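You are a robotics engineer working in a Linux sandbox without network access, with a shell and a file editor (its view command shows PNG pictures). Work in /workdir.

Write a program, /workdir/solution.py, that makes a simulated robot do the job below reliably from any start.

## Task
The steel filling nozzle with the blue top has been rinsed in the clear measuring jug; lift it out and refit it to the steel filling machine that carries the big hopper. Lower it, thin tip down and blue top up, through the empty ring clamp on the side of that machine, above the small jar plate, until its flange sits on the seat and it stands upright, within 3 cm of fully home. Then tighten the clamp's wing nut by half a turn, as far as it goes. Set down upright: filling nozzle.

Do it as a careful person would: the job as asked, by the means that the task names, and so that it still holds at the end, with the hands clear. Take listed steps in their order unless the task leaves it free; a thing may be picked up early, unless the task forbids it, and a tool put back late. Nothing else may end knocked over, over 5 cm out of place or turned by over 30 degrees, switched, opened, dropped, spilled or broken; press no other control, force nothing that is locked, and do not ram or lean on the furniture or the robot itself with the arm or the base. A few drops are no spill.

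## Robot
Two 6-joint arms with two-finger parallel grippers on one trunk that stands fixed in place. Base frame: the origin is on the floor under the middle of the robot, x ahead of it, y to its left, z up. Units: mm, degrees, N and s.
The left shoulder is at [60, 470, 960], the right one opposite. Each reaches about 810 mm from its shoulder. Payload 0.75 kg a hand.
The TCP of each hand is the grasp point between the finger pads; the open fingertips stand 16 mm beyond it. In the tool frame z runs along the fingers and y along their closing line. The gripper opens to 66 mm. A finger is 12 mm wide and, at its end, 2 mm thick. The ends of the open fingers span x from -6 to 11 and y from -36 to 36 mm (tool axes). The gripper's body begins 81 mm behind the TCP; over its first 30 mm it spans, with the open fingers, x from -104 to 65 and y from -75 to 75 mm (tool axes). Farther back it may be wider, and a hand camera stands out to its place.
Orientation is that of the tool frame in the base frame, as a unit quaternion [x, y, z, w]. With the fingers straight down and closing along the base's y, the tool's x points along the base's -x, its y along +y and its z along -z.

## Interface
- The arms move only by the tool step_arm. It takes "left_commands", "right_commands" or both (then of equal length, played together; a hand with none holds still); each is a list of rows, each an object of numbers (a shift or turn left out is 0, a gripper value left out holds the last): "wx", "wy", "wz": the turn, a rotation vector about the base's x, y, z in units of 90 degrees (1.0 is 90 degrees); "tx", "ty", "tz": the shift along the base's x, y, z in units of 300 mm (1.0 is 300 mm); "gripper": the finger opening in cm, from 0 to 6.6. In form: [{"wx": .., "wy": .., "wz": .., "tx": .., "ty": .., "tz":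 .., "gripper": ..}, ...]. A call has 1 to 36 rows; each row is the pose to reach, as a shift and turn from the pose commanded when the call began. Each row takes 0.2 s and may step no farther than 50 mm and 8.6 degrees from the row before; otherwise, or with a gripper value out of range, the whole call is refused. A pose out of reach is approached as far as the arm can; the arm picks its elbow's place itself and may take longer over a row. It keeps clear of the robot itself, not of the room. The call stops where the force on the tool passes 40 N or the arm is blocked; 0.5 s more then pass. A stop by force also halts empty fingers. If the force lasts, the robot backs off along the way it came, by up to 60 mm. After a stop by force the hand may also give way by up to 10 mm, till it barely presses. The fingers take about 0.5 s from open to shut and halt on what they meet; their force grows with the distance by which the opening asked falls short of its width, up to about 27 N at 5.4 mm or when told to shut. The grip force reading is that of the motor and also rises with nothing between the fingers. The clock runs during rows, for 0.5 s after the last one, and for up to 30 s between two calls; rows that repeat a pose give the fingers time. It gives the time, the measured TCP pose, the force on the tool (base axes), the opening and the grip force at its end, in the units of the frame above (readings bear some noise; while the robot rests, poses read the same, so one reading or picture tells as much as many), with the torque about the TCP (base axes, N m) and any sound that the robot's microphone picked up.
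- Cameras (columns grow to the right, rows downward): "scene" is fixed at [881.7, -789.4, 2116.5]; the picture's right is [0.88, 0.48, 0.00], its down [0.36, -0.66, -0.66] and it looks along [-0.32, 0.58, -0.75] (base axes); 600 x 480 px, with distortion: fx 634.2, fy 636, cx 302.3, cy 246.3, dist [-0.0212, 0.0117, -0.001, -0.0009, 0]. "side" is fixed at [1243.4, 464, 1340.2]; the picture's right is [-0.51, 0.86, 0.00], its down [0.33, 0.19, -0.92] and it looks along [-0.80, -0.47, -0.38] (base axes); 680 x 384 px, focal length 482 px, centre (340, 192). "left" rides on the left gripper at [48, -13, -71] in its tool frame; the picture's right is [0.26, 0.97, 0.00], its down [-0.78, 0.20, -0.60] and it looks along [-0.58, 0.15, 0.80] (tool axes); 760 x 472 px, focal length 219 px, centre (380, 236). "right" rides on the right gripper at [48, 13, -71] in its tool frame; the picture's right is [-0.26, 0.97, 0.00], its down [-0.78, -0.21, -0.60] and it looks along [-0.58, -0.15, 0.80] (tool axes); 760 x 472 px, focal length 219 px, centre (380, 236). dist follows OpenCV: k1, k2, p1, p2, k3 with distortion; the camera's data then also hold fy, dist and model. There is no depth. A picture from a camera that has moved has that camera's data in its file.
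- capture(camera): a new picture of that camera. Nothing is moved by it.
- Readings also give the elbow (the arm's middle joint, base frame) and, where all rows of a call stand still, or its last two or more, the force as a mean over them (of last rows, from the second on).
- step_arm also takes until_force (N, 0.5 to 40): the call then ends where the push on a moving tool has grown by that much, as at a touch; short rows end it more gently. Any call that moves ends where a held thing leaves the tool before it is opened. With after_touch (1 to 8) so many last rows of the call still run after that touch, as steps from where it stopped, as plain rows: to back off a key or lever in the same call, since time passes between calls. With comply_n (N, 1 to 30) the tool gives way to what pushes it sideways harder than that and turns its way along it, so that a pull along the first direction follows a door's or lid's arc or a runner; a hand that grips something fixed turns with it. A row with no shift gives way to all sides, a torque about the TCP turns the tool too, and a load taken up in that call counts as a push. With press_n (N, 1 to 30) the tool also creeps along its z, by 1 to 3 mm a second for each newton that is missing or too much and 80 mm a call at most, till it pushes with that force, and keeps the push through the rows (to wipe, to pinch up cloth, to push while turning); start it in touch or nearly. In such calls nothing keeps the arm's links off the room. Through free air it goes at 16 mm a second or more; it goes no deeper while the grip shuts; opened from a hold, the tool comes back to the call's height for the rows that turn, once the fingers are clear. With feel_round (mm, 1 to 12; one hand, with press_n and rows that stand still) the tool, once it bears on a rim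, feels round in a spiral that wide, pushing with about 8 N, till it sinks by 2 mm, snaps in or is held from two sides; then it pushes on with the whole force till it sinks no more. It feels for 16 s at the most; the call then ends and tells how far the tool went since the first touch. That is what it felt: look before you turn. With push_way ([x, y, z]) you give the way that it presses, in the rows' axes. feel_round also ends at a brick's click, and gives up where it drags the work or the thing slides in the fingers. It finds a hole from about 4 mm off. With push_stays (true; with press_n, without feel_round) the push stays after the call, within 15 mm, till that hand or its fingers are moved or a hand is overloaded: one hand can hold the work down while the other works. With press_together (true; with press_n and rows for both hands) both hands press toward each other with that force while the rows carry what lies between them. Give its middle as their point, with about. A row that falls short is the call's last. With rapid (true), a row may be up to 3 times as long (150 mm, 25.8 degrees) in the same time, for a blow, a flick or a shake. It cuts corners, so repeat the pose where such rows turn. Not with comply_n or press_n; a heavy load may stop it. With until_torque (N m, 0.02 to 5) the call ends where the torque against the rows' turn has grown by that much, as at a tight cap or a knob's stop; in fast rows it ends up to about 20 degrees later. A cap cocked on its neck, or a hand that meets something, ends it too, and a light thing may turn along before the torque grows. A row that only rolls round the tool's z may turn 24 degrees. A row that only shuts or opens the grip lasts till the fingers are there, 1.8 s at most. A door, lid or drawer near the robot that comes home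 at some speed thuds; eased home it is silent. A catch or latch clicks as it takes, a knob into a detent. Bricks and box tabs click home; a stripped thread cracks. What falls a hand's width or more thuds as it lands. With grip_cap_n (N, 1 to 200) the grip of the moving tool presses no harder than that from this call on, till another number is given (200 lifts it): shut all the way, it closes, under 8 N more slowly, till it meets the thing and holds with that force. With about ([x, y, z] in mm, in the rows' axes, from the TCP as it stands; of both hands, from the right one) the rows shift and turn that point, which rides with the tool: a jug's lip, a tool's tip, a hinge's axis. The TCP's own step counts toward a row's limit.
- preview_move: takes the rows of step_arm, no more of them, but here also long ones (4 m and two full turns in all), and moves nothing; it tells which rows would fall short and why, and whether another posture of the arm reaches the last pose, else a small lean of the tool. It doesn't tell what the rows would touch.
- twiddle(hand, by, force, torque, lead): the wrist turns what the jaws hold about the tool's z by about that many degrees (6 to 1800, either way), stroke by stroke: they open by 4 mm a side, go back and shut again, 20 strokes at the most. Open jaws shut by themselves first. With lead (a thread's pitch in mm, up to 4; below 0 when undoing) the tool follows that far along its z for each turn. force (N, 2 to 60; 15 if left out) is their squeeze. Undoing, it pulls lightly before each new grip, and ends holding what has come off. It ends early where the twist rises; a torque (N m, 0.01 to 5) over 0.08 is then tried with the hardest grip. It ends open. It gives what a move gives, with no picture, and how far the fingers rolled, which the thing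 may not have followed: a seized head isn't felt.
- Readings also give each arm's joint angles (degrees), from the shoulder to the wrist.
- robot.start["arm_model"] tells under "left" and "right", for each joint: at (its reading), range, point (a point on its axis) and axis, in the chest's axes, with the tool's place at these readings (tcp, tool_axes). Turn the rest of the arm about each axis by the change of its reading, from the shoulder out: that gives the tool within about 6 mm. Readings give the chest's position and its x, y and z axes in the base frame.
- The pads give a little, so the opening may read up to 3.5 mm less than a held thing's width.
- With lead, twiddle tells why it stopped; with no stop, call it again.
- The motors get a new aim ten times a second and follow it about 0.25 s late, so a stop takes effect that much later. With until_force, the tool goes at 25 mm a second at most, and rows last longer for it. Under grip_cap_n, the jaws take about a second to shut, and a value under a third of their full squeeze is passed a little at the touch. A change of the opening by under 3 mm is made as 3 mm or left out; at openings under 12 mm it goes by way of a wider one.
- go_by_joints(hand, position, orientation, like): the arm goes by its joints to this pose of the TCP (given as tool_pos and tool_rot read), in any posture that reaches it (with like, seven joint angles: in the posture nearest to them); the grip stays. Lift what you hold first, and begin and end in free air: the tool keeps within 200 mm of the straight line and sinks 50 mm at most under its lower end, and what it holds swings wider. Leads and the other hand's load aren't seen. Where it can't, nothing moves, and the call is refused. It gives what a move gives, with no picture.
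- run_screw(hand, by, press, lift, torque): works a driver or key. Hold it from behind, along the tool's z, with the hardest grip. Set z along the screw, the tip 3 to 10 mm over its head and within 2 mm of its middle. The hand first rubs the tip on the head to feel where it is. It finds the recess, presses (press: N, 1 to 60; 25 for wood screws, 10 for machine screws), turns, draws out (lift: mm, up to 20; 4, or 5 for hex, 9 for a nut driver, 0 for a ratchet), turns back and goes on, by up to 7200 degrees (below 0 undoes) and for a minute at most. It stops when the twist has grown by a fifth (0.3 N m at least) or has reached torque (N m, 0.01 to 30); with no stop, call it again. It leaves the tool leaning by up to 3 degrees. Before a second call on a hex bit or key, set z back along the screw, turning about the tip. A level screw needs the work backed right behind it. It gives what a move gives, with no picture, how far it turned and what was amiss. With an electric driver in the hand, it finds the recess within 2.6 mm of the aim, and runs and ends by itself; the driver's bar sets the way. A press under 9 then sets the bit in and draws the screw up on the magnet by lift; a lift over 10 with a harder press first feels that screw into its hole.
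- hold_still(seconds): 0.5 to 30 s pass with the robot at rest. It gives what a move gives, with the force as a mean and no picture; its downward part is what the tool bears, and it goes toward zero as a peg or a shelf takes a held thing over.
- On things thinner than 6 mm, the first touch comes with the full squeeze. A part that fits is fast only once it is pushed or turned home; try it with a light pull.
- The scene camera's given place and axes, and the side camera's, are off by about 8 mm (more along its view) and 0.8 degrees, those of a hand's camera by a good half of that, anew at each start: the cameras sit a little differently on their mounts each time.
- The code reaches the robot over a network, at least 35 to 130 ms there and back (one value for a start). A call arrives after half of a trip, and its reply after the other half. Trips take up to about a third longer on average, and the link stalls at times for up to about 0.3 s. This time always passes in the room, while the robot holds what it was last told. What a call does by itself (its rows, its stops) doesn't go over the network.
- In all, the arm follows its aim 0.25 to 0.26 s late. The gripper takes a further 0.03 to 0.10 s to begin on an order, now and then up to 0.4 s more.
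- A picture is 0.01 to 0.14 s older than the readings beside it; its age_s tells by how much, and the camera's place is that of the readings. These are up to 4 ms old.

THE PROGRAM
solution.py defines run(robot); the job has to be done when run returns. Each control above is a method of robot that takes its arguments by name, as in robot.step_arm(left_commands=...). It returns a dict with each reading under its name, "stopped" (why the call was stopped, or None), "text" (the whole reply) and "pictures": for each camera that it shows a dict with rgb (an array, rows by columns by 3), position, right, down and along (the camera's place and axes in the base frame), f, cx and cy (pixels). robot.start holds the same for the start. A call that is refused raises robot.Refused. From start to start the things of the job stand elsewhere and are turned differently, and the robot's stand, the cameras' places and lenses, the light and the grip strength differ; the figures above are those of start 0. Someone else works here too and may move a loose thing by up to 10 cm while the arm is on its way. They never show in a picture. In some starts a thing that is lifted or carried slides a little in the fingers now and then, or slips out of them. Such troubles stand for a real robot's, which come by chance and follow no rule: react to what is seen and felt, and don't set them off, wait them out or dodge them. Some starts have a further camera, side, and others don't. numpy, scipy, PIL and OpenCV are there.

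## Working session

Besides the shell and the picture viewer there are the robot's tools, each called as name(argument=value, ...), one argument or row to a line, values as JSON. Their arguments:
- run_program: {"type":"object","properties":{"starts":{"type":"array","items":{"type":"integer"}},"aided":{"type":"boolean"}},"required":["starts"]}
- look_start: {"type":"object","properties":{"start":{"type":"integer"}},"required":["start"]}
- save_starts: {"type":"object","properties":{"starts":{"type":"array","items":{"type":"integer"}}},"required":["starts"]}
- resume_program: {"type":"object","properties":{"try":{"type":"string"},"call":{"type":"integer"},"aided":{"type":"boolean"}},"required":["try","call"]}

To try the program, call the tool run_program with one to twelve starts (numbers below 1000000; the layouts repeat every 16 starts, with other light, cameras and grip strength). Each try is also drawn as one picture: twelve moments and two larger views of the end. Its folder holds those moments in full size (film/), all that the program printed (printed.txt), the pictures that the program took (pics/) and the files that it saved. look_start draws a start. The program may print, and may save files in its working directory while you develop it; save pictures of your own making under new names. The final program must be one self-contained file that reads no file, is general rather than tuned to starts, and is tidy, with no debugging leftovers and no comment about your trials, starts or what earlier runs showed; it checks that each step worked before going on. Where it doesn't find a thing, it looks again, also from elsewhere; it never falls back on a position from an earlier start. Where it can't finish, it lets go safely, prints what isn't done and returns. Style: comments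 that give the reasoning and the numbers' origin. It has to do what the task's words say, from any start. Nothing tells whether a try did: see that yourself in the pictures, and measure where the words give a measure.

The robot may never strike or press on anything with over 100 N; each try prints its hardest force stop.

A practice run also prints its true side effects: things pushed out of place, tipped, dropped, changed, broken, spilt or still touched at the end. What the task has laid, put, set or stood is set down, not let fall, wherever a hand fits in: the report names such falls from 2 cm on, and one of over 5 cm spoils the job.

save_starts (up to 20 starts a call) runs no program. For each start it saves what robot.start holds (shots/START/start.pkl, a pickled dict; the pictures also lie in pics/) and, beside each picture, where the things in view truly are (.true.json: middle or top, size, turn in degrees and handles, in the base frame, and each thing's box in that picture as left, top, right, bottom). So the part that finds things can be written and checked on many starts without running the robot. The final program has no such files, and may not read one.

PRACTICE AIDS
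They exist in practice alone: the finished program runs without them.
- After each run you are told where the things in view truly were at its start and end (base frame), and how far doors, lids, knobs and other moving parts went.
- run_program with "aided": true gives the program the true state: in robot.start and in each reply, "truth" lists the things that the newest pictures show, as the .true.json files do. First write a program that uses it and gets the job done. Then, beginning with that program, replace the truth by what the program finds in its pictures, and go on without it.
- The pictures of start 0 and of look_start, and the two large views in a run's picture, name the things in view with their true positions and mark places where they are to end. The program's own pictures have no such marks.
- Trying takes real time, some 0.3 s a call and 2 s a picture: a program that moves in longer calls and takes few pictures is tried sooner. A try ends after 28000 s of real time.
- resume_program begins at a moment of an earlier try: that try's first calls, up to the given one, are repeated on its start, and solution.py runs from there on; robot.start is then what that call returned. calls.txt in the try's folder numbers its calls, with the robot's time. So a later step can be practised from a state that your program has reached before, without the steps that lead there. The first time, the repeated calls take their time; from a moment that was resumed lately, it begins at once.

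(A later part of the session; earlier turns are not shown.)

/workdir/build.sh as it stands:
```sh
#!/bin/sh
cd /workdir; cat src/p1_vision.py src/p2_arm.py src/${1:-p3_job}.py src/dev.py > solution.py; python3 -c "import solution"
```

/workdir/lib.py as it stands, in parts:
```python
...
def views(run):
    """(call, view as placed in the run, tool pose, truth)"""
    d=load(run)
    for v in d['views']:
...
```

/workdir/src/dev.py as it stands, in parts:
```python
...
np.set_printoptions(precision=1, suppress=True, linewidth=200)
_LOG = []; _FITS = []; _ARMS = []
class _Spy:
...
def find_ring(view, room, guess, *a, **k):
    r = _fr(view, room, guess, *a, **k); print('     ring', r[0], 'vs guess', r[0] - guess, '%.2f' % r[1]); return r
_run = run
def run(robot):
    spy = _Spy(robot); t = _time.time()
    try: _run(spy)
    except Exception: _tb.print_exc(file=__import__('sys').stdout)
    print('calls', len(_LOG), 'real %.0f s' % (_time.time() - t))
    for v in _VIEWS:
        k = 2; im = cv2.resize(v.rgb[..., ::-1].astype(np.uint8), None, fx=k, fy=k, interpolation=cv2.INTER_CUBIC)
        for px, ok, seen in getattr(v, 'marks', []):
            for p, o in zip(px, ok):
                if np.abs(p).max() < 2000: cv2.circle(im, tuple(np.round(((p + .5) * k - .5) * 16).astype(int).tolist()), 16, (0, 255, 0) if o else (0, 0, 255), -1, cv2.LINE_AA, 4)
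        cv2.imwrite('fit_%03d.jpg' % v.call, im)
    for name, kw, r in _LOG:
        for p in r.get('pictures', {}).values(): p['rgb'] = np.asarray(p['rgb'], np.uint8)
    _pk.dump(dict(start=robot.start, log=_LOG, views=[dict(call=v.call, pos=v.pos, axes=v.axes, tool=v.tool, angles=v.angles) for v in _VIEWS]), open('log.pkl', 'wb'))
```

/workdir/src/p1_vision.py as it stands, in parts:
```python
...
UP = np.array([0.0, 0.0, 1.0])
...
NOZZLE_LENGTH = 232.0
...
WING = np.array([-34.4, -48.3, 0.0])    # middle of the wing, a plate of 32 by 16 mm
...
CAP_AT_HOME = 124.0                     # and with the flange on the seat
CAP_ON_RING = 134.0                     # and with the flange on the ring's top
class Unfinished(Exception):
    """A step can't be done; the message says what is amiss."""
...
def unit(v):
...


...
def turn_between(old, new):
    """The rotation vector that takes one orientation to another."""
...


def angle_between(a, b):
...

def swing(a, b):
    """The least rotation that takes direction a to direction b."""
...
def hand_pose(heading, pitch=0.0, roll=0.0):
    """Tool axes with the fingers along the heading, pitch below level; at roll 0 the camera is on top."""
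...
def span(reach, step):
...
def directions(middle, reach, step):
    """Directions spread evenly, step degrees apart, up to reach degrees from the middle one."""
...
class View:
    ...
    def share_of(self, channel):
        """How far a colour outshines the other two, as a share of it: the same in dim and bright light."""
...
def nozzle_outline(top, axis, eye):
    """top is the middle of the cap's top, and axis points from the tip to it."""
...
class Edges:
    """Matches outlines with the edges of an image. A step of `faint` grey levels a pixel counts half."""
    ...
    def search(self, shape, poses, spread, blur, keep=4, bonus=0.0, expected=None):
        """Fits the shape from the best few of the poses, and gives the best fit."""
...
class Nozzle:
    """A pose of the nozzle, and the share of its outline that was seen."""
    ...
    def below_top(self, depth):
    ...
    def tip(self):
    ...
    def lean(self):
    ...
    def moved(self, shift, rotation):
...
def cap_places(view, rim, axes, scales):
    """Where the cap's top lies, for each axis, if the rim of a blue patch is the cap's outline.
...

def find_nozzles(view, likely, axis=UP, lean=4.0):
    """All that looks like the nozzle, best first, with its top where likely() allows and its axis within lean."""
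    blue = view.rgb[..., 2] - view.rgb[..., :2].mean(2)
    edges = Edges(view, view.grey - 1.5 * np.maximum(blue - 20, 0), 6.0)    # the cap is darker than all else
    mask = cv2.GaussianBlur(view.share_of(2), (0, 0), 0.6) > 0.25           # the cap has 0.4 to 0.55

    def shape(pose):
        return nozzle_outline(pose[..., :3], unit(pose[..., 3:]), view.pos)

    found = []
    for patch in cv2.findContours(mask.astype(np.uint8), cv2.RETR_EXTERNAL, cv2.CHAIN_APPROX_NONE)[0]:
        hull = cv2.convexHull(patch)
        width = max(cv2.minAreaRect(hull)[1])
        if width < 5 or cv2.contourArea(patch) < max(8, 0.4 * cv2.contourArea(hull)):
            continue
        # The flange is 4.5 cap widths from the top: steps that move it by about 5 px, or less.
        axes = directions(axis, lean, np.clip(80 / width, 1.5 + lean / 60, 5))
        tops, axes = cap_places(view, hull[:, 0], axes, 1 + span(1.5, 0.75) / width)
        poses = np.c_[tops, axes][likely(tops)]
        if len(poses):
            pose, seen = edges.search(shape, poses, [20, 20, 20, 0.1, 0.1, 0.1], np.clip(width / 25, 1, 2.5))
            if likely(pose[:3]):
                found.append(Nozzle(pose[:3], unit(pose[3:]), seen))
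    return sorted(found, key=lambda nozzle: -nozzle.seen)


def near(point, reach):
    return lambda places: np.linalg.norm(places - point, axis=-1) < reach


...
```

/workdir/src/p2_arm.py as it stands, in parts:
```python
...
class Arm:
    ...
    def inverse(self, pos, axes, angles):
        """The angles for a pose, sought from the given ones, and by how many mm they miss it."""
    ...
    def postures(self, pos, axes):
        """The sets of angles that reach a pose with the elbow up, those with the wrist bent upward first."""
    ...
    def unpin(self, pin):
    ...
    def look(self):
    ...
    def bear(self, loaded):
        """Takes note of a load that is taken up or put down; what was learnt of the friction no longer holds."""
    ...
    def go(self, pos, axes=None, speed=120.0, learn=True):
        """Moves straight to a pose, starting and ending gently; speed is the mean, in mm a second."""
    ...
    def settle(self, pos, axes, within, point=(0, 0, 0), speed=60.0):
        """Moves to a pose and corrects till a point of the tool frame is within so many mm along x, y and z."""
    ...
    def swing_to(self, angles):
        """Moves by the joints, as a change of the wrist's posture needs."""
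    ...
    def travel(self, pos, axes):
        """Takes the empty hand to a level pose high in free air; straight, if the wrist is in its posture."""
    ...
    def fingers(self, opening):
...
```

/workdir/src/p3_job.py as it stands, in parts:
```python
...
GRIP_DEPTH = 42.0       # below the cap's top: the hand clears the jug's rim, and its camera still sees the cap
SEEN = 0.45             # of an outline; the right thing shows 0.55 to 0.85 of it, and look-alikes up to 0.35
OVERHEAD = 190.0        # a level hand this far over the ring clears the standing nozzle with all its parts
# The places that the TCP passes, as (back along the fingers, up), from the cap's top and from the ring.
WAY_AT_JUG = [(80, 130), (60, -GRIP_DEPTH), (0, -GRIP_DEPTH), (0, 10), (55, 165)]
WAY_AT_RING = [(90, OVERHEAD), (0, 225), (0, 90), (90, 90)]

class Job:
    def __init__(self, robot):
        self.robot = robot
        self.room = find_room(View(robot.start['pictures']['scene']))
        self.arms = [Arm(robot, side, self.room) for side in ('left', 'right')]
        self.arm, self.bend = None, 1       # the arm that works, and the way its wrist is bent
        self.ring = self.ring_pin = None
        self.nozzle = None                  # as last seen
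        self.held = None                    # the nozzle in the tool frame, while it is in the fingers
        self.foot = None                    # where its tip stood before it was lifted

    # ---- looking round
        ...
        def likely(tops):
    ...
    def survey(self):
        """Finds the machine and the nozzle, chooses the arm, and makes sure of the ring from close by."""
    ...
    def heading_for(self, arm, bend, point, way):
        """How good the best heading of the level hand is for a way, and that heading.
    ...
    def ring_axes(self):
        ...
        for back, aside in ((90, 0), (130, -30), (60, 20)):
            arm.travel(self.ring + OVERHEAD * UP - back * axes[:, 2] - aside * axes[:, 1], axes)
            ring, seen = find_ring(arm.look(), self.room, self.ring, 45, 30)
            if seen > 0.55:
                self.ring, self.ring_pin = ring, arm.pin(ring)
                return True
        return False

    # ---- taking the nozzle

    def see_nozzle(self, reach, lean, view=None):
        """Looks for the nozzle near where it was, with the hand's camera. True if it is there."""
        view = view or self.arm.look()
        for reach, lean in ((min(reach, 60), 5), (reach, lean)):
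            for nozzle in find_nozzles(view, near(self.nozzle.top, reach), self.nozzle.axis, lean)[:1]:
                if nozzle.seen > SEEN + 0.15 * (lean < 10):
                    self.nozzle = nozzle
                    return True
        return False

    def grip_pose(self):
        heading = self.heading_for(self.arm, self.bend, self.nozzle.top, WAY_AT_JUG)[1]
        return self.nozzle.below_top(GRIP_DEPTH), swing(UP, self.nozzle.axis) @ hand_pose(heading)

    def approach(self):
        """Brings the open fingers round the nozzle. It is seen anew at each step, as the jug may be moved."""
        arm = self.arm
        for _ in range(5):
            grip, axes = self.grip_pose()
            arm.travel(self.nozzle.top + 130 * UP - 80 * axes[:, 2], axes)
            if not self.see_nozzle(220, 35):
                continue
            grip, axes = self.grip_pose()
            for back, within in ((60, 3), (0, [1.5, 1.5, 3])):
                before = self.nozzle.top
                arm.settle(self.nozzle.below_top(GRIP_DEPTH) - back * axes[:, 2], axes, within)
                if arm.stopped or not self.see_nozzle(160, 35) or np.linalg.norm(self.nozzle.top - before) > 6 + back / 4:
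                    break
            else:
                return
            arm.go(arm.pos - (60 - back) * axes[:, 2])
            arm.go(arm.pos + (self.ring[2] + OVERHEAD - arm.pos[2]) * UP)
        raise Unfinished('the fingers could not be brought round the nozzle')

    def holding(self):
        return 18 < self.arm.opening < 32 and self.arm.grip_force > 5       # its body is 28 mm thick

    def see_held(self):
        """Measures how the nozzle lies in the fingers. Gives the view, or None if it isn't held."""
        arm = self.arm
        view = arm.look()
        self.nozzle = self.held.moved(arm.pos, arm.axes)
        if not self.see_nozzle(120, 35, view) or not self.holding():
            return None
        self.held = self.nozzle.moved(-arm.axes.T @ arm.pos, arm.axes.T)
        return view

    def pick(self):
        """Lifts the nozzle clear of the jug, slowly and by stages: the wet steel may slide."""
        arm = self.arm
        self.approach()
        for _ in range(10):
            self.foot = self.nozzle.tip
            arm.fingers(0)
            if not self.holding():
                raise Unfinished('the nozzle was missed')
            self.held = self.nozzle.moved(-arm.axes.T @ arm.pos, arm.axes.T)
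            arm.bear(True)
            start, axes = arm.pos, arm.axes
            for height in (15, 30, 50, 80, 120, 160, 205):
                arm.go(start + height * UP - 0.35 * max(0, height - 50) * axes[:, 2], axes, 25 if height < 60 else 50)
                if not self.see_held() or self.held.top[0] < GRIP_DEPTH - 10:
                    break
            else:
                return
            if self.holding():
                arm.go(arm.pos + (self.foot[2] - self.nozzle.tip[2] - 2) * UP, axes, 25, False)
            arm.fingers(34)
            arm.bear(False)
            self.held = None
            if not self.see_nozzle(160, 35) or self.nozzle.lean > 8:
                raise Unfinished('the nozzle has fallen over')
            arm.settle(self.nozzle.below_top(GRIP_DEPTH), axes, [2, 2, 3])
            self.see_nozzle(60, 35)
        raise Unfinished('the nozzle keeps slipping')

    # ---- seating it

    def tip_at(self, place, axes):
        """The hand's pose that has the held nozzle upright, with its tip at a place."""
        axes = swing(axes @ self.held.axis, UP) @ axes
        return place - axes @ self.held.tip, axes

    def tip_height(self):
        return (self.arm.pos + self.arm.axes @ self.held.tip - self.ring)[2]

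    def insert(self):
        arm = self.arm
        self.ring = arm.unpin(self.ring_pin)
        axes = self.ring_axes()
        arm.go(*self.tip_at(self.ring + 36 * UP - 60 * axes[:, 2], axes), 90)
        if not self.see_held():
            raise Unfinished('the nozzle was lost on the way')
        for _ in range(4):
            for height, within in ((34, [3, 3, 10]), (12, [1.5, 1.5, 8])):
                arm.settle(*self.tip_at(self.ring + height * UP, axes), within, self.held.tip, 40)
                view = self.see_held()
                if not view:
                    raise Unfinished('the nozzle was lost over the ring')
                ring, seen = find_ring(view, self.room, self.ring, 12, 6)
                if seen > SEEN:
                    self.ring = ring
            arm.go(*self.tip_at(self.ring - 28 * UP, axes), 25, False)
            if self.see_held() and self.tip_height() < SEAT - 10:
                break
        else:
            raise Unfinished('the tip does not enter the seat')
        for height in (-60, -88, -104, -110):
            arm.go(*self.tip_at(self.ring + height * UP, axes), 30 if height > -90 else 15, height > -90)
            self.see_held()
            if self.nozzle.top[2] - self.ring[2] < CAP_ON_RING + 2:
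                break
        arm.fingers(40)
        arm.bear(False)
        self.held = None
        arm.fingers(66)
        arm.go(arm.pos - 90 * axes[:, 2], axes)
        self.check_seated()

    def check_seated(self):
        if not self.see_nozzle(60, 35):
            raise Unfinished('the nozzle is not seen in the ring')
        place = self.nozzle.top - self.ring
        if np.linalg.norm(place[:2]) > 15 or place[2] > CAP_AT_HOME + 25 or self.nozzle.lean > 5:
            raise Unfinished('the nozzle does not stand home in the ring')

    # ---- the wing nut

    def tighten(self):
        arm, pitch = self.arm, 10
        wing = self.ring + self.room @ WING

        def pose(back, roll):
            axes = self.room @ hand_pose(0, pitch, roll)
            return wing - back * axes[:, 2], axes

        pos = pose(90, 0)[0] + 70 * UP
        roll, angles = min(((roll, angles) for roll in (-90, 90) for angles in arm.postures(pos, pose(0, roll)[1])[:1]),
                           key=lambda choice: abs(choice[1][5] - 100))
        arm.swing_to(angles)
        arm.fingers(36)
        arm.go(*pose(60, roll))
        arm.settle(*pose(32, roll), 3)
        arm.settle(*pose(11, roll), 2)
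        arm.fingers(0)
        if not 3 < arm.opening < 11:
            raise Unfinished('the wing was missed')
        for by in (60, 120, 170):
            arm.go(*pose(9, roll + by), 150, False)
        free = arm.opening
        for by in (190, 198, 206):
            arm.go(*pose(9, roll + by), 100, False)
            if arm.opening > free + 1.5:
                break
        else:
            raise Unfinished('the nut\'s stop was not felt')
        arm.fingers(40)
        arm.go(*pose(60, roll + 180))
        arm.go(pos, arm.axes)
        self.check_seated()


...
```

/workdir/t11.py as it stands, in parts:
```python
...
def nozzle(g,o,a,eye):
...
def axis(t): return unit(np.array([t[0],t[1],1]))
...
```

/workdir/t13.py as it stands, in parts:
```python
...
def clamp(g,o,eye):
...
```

View /workdir/v/a.png

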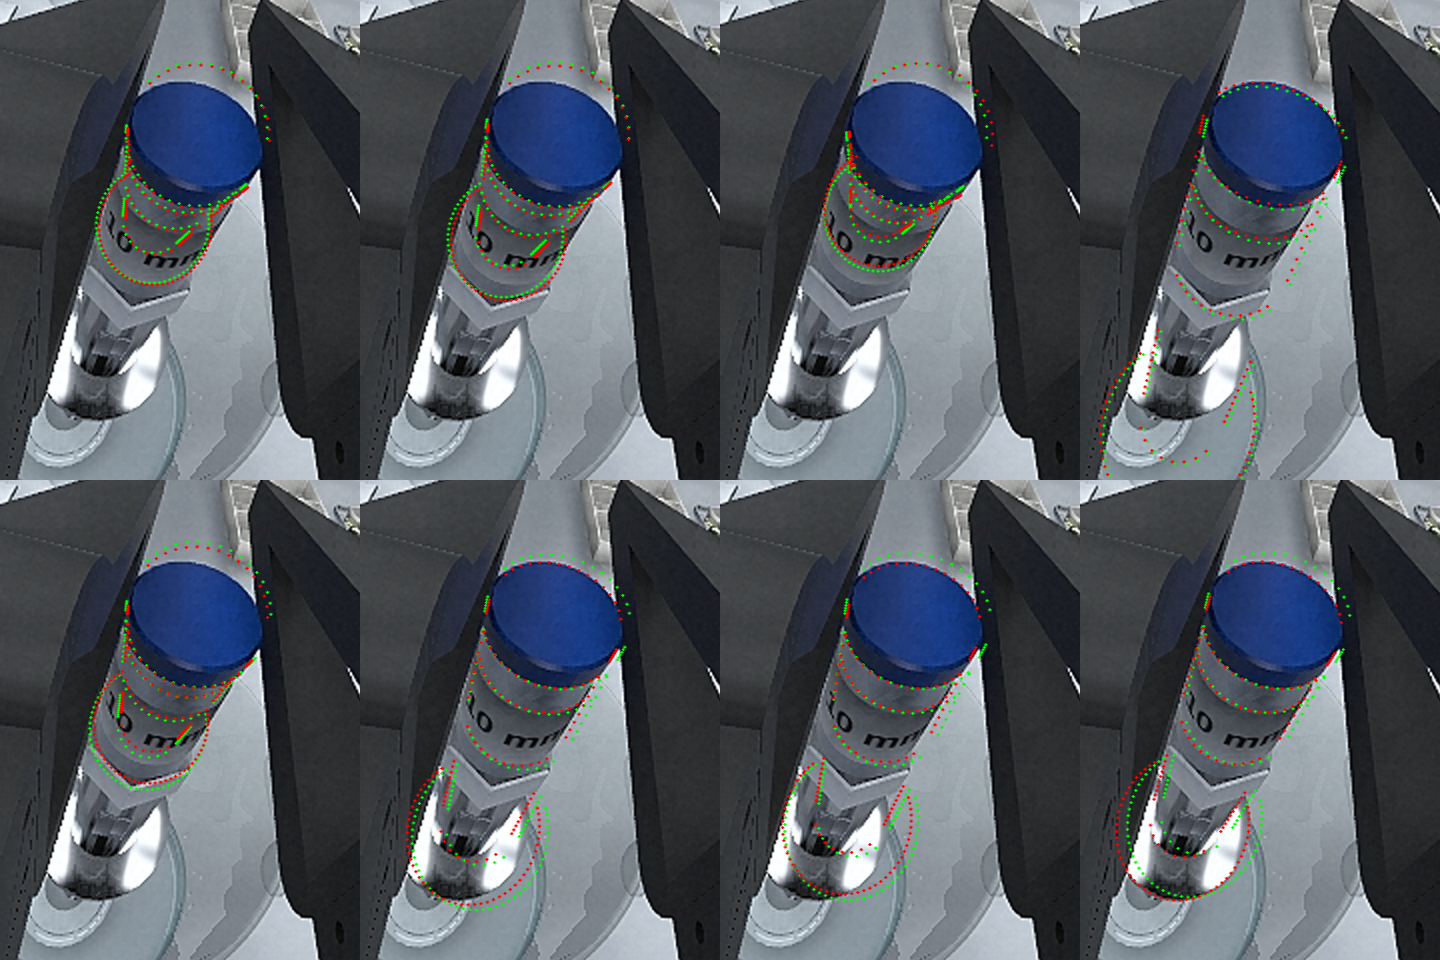

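```bash
cd /workdir && python3 - <<'E'
s=open('src/p1_vision.py').read()
old=s[s.index("def find_nozzles("):s.index("def near(")]
new='''def blue_patches(view):
    """The rims of the blue patches that are solid enough to be the cap, each with its width in pixels."""
    blue = cv2.GaussianBlur(view.rgb[..., 2] - view.rgb[..., :2].max(2), (0, 0), 0.6)
    mask = cv2.GaussianBlur(view.share_of(2), (0, 0), 0.6) > 0.25           # the cap has 0.4 to 0.55
    _, labels, sizes, _ = cv2.connectedComponentsWithStats(mask.astype(np.uint8))
    for label in 1 + np.flatnonzero(sizes[1:, cv2.CC_STAT_AREA] > 12):
        patch = labels == label
        patch &= blue > 0.4 * np.median(blue[patch])        # its mirror image on a finger is much dimmer
        rim = cv2.convexHull(cv2.findNonZero(patch.astype(np.uint8)))
        width = max(cv2.minAreaRect(rim)[1])
        if width >= 5 and patch.sum() > 0.5 * cv2.contourArea(rim):
            yield rim[:, 0], width


def find_nozzles(view, likely, axis=UP, lean=4.0):
    """All that looks like the nozzle, best first, with its top where likely() allows and its axis within lean."""
    blue = view.rgb[..., 2] - view.rgb[..., :2].mean(2)
    edges = Edges(view, view.grey - 1.5 * np.maximum(blue - 20, 0), 6.0)    # the cap is darker than all else

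    def shape(pose):
        return nozzle_outline(pose[..., :3], unit(pose[..., 3:]), view.pos)

    found = []
    for rim, width in blue_patches(view):
        # The flange is 4.5 cap widths from the top: steps that move it by about 5 px, or less.
        axes = directions(axis, lean, np.clip(80 / width, 1.5 + lean / 60, 5))
        tops, axes = cap_places(view, rim, axes, 1 + span(1.5, 0.75) / width)
        poses = np.c_[tops, axes][likely(tops)]
        if len(poses):
            pose, seen = edges.search(shape, poses, [20, 20, 20, 0.1, 0.1, 0.1], np.clip(width / 25, 1, 2.5),
                                      keep=4 + int(lean / 5))
            if likely(pose[:3]):
                found.append(Nozzle(pose[:3], unit(pose[3:]), seen))
    return sorted(found, key=lambda nozzle: -nozzle.seen)


'''
open('src/p1_vision.py','w').write(s.replace(old,new))
E
cat > t31.py <<'E'
from lib import *
for run in sys.argv[1:]:
  for c,v,tool,t in views(run):
    n=t.get('wide filling nozzle')
    if not n: continue
    t0=time.time(); N=find_nozzles(v,near(np.array(n['centre'])+116*UP,150),UP,35)
    print(run,c,n['centre'],n['tilt'],[(str(k.below_top(116)-n['centre']),str(np.degrees(k.axis[:2])),round(k.seen,2)) for k in N[:2]],'%.1fs'%(time.time()-t0))
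E
python3 t31.py 014_start2 014_start4 | cut -c1-160; python3 t21.py 2>&1 | tail -32 | cut -c1-160
```

```text
014_start2 3 [382.0, 170.0, 968.0] 0 [] 0.1s
014_start2 5 [382.0, 170.0, 968.0] 0 [('[ 8.5  0.9 -6.1]', '[ 0.1 -0.4]', 0.86)] 0.2s
014_start2 7 [382.0, 170.0, 968.0] 0 [('[ 8.   1.2 -3.2]', '[ 0.  -0.2]', 0.84)] 0.2s
014_start2 9 [382.0, 170.0, 968.0] 0 [('[ 7.6  1.7 -3.8]', '[-0.5 -0.2]', 0.85)] 0.2s
014_start2 12 [382.0, 168.0, 984.0] 1 [('[ 7.6  1.4 -4.5]', '[0.1 0.5]', 0.77)] 0.2s
014_start2 14 [381.0, 170.0, 998.0] 0 [('[ 7.6  1.8 -4.6]', '[ 0.1 -0. ]', 0.77)] 0.2s
014_start2 16 [375.0, 174.0, 969.0] 4 [('[ 7.3  1.9 -5.4]', '[-3.3 -1.9]', 0.61)] 0.2s
014_start2 19 [350.0, 169.0, 965.0] 16 [('[ 31.4 -26.3  11.5]', '[-26.   14.2]', 0.43)] 0.2s
014_start4 3 [375.0, -198.0, 968.0] 0 [] 0.0s
014_start4 5 [375.0, -198.0, 968.0] 0 [('[10.  -1.7 -1.8]', '[1.5 0.1]', 0.76)] 0.2s
014_start4 7 [375.0, -198.0, 968.0] 0 [('[ 8.3 -1.   1.7]', '[-0.1  0. ]', 0.81)] 0.2s
014_start4 9 [375.0, -198.0, 968.0] 0 [('[ 8. -1.  2.]', '[-0. -0.]', 0.76)] 0.2s
014_start4 12 [375.0, -197.0, 984.0] 1 [('[ 7.8 -1.1  1.1]', '[ 0.7 -0. ]', 0.73)] 0.2s
014_start4 14 [375.0, -196.0, 997.0] 1 [('[ 7.8 -2.3  1.5]', '[0.7 0.4]', 0.72)] 0.2s
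014_start4 16 [374.0, -196.0, 1016.0] 1 [('[ 8.7 -2.3  1.2]', '[0.6 0.3]', 0.72)] 0.2s
014_start4 18 [363.0, -193.0, 1048.0] 1 [('[ 8.9 -3.9  1. ]', '[0.7 0.3]', 0.71)] 0.2s
014_start4 20 [349.0, -194.0, 1088.0] 0 [('[ 9.  -4.1  1.8]', '[0.2 0.4]', 0.7)] 0.2s
014_start4 22 [334.0, -194.0, 1130.0] 0 [('[10.  -4.3  1.1]', '[0.3 0.4]', 0.7)] 0.2s
014_start4 24 [318.0, -193.0, 1175.0] 0 [('[ 9.8 -4.4  1.8]', '[0.3 0.4]', 0.71)] 0.2s
014_start4 26 [597.0, -107.0, 1164.0] 1 [('[ 8.6 -4.8  0.3]', '[-0.8 -0.1]', 0.63), ('[183.3  61.1  40.6]', '[-29.9   6. ]', 0.21)] 0.3s
014_start4 28 [651.0, -82.0, 1174.0] 0 [('[ 8.9 -5.1  1.9]', '[0.1 0.6]', 0.6), ('[183.2  61.7  35.5]', '[-32.8   6.4]', 0.25)] 0.3s
014_start4 32 [651.0, -80.0, 1153.0] 0 [('[ 7.9 -5.2  1.9]', '[-0.  0.]', 0.61), ('[175.6  44.8  49.4]', '[-28.4  15.8]', 0.16)] 0.3s
014_start4 34 [649.0, -78.0, 1114.0] 0 [('[ 8.  -4.8  1.1]', '[ 0.2 -0. ]', 0.63)] 0.2s
014_start4 36 [650.0, -80.0, 1083.0] 0 [('[ 8.  -4.1  0.7]', '[ 0.1 -0.1]', 0.64)] 0.2s
014_start4 38 [649.0, -82.0, 1060.0] 1 [('[ 8.1 -3.  -0.1]', '[ 0.1 -0.3]', 0.62)] 0.2s
014_start4 40 [650.0, -82.0, 1044.0] 0 [('[ 7.9 -2.5  1.1]', '[-0.1 -0.2]', 0.62)] 0.2s
014_start4 44 [650.0, -82.0, 1044.0] 0 [('[ 7.7 -0.8  1.2]', '[-0.  0.]', 0.8)] 0.2s
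```

```bash
cd /workdir && python3 - <<'E'
s=open('src/p3_job.py').read()
head=s[:s.index("    # ---- taking the nozzle")]
head=head.replace("WAY_AT_JUG = [(80, 130), (60, -GRIP_DEPTH), (0, -GRIP_DEPTH), (0, 10), (55, 165)]","WAY_AT_JUG = [(80, 130), (60, -GRIP_DEPTH), (0, -GRIP_DEPTH), (0, 40), (28, 133)]")
head=head.replace("        self.foot = None                    # where its tip stood before it was lifted\n","        self.jug = None                     # the middle of the jug's floor\n")
head=head.replace("class Job:",'''class Lost(Unfinished):
    """The nozzle has left the fingers."""


class Job:''')
rest='''    # ---- taking the nozzle

    def see_nozzle(self, reach, lean, view=None):
        """Looks for the nozzle near where it was, with the hand's camera. True if it is there."""
        view = view or self.arm.look()
        for reach, lean in ((min(reach, 60), 5), (reach, lean)):
            for nozzle in find_nozzles(view, near(self.nozzle.top, reach), self.nozzle.axis, lean)[:1]:
                if nozzle.seen > SEEN + 0.15 * (lean < 10):
                    self.nozzle = nozzle
                    return True
        return False

    def grip_pose(self):
        heading = self.heading_for(self.arm, self.bend, self.nozzle.top, WAY_AT_JUG)[1]
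        return self.nozzle.below_top(GRIP_DEPTH), swing(UP, self.nozzle.axis) @ hand_pose(heading)

    def approach(self):
        """Brings the open fingers round the nozzle. It is seen anew at each step, as the jug may be moved."""
        arm = self.arm
        for _ in range(5):
            grip, axes = self.grip_pose()
            arm.travel(self.nozzle.top + 130 * UP - 80 * axes[:, 2], axes)
            if not self.see_nozzle(220, 35):
                continue
            if self.nozzle.lean > 8:
                raise Unfinished('the nozzle has fallen over')
            grip, axes = self.grip_pose()
            for back, within in ((60, 3), (0, [1.5, 1.5, 3])):
                before = self.nozzle.top
                arm.settle(self.nozzle.below_top(GRIP_DEPTH) - back * axes[:, 2], axes, within)
                if arm.stopped or not self.see_nozzle(160, 35) or np.linalg.norm(self.nozzle.top - before) > 6 + back / 4:
                    break
            else:
                return
            arm.go(arm.pos - (60 - back) * axes[:, 2])
            arm.go(arm.pos + (self.ring[2] + OVERHEAD - arm.pos[2]) * UP)
        raise Unfinished('the fingers could not be brought round the nozzle')

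    def holding(self):
        return 18 < self.arm.opening < 32 and self.arm.grip_force > 5       # its body is 28 mm thick

    def grip(self):
        arm = self.arm
        arm.fingers(0)
        self.held = self.nozzle.moved(-arm.axes.T @ arm.pos, arm.axes.T)
        arm.bear(True)
        self.see_held()

    def release(self):
        self.arm.fingers(36)
        self.arm.bear(False)
        self.held = None

    def see_held(self):
        """Measures how the nozzle lies in the fingers, and gives the view."""
        arm = self.arm
        if not self.holding():      # sliding steel jolts the fingers; they may catch it again
            arm.fingers(0)
        view = arm.look()
        self.nozzle = self.held.moved(arm.pos, arm.axes)
        if not self.see_nozzle(120, 35, view) or not self.holding():
            raise Lost('the nozzle slipped out of the fingers')
        self.held = self.nozzle.moved(-arm.axes.T @ arm.pos, arm.axes.T)
        return view

    def tip_at(self, place, axes):
        """The hand's pose that has the held nozzle upright, with its tip at a place."""
        axes = swing(axes @ self.held.axis, UP) @ axes
        return place - axes @ self.held.tip, axes

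    def well_held(self):
        return self.held.top[0] > GRIP_DEPTH - 16 and angle_between(self.held.axis, [1, 0, 0]) < 6

    def stand_up(self):
        """Stands the held nozzle on the jug's floor and lets go; its flat tip keeps it up within 2 degrees."""
        arm = self.arm
        for _ in range(4):
            place = self.nozzle.tip if self.nozzle.tip[2] < self.jug[2] + 4 else self.jug
            arm.go(*self.tip_at(np.r_[place[:2], self.jug[2] - 3], arm.axes), 25, False)
            self.see_held()
            if self.nozzle.lean < 1.2 and self.nozzle.tip[2] < self.jug[2] + 2:
                break
        self.release()

    def pick(self):
        """Lifts the nozzle clear of the jug, slowly and by stages: the wet steel may slide."""
        arm = self.arm
        self.approach()
        self.jug = self.nozzle.tip
        for _ in range(6):
            self.grip()
            axes = arm.axes
            for height in (15, 35, 60, 95, 135, 175):
                back = 0.3 * max(0, height - 80)
                arm.go(*self.tip_at(self.jug + height * UP - back * axes[:, 2], axes), 25 if height < 80 else 50)
                self.see_held()
                if not self.well_held():
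                    break
            else:
                return
            self.stand_up()
            if not self.see_nozzle(160, 35) or self.nozzle.lean > 8:
                raise Lost('the nozzle has fallen over')
            arm.settle(*self.grip_pose(), [2, 2, 3])
            self.see_nozzle(60, 35)
        raise Unfinished('the nozzle keeps slipping')

    # ---- seating it

    def lower_to(self, place, axes, speed):
        """Lowers the tip to a place. False if it is held up on the way."""
        self.arm.go(*self.tip_at(place, axes), speed, False)
        self.see_held()
        return self.nozzle.tip[2] < place[2] + 8

    def insert(self):
        """Threads the tip through the seat's hole, which leaves it some 3 mm, and lowers the flange onto the clamp."""
        arm = self.arm
        self.ring = arm.unpin(self.ring_pin)
        axes, aim = self.ring_axes(), np.zeros(3)
        arm.go(*self.tip_at(self.ring + 40 * UP - 60 * axes[:, 2], axes), 90)
        self.see_held()
        for _ in range(8):
            # Short steps in one direction: the joints' friction is then the same in the last, blind one.
            for height, within in ((36, 3), (19, 2.5), (5, 1.2)):
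                arm.settle(*self.tip_at(self.ring + aim + height * UP, axes), [within, within, 7], self.held.tip, 30)
                ring, seen = find_ring(self.see_held(), self.room, self.ring, 12, 4)
                if seen > SEEN:
                    self.ring = ring
            if all(self.lower_to(self.ring + height * UP + aim * (height > -30), axes, 25) for height in (-20, -50, -80)):
                break
            aim -= 0.4 * (self.nozzle.tip - self.ring) * [1, 1, 0]      # it sits on the hole's rim
        else:
            raise Unfinished('the tip does not enter the seat')
        for past in (4, 10):
            self.lower_to(self.ring + (CAP_ON_RING - NOZZLE_LENGTH - past) * UP, axes, 15)
            if arm.pos[2] > self.tip_at(self.ring + (CAP_ON_RING - NOZZLE_LENGTH - past) * UP, axes)[0][2] + 3:
                break
        self.release()

    def back_off(self):
        arm = self.arm
        arm.fingers(66)
        arm.go(arm.pos - 90 * arm.axes[:, 2])

    def seated(self):
        if not self.see_nozzle(60, 35):
            return False
        place = self.nozzle.top - self.ring
        return np.linalg.norm(place[:2]) < 15 and place[2] < CAP_AT_HOME + 25 and self.nozzle.lean < 5

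    def refit(self):
        for _ in range(4):
            try:
                self.pick()
                self.insert()
            except Lost as why:
                print(why)
                self.release()
            self.back_off()
            if self.seated():
                return
        raise Unfinished('the nozzle does not stand home in the ring')

    # ---- the wing nut

    def nut_pose(self, back, roll):
        """The fingers point along the nut's axis, but for a little pitch that lifts the wrist over the jug."""
        axes = self.room @ hand_pose(0, 8, roll)
        return self.ring + self.room @ WING - back * axes[:, 2], axes

    def stroke(self, turned):
        """Takes the wing by its faces and turns it clockwise, as far as the wrist goes or till the nut's stop.

        Gives how far the nut has been turned then, and whether the stop was felt.
        """
        arm = self.arm
        # Two rolls suit the wing. The roll joint runs backward in the turn, so the one with the higher angle is taken.
        choices = [(angles[5], roll, angles) for roll in (turned - 90, turned + 90)
                   for angles in arm.postures(*self.nut_pose(11, roll))[:1] if angles[5] < arm.limits[5, 1] - 12]
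        if not choices:
            raise Unfinished('the wing nut is out of reach')
        _, roll, angles = max(choices)
        most = turned + angles[5] - arm.limits[5, 0] - 6
        roll -= turned
        pos, axes = self.nut_pose(90 if turned == 0 else 45, roll + turned)
        arm.swing_to(arm.inverse(pos + 70 * UP * (turned == 0), axes, angles)[0])
        arm.fingers(40)
        for back, within in ((55, 6), (32, 3), (11, 2)):
            arm.settle(*self.nut_pose(back, roll + turned), within)
        arm.fingers(0)
        tight = False
        for goal in [goal for goal in (60, 120, 170, 188, 196, 204, 212) if turned < goal < most]:
            if not 3 < arm.opening < 14:        # the wing is 6 mm thick, and lies a little askew in the fingers
                break
            pos, axes = self.nut_pose(9, roll + goal)
            arm.go(pos, axes, 150, False)
            # Free, the wrist trails by under half a degree; the stop holds it back by 2 or 3.
            turned, tight = goal, goal > 170 and turn_between(arm.axes, axes) @ axes[:, 2] > 1.5
            if tight:
                break
        arm.fingers(44)
        arm.go(*self.nut_pose(45, roll + turned - 15))
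        return min(turned, 180), tight

    def tighten(self):
        turned = 0
        for _ in range(4):
            turned, tight = self.stroke(turned)
            if tight:
                break
        self.arm.go(self.arm.pos - 45 * self.room[:, 0] + 70 * UP)
        if not tight:
            raise Unfinished('the wing nut\\'s stop was not felt')
        if not self.seated():
            raise Unfinished('the nozzle no longer stands home in the ring')


def run(robot):
    job = Job(robot)
    try:
        job.survey()
        job.refit()
        job.tighten()
        print('Done.')
    except (Unfinished, robot.Refused) as why:
        print('Not finished:', why)
'''
open('src/p3_job.py','w').write(head+rest)
d=open('src/dev.py').read()
d=d.replace("_LOG = []; _FITS","""_out = open('dev.txt', 'w'); _print = print
def print(*a, **k):
    _print(*a, file=_out, flush=True)
    if not str(a[0]).startswith(' '): _print('#%d' % len(_LOG), *a)
_LOG = []; _FITS""")
d=d.replace("except Exception: _tb.print_exc(file=__import__('sys').stdout)","except Exception: print(_tb.format_exc())")
d=d.replace("_run = run\n","""def _note(name, text):
    f = getattr(Job, name)
    def g(s, *a, **k):
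        n = len(_LOG); r = f(s, *a, **k); t = text(s, a, r)
        if t: print(name, 'from #%d' % n, t)
        return r
    setattr(Job, name, g)
_note('stand_up', lambda s, a, r: 'lean %.1f' % s.nozzle.lean)
_note('lower_to', lambda s, a, r: not r and a[0][2] > s.ring[2] - 90 and 'CAUGHT %s' % (s.nozzle.tip - s.ring))
_note('stroke', lambda s, a, r: str(r))
_sh = Job.see_held
def _sh2(s):
    h = s.held; v = _sh(s); d = s.held.top - h.top; a = angle_between(s.held.axis, h.axis)
    if np.linalg.norm(d) > 3 or a > 2: print('slid', d, '%.1f deg' % a, 'tip', s.nozzle.tip)
    return v
Job.see_held = _sh2
_sn = Job.see_nozzle
def _sn2(s, *a):
    h = s.nozzle; r = _sn(s, *a)
    if not r: print('nozzle not seen')
    elif s.held is None and np.linalg.norm(s.nozzle.top - h.top) > 30: print('nozzle moved', s.nozzle.top - h.top, 'lean %.0f' % s.nozzle.lean)
    return r
Job.see_nozzle = _sn2
_run = run
""")
open('src/dev.py','w').write(d)
E
./build.sh
```

```text
(no output)
```

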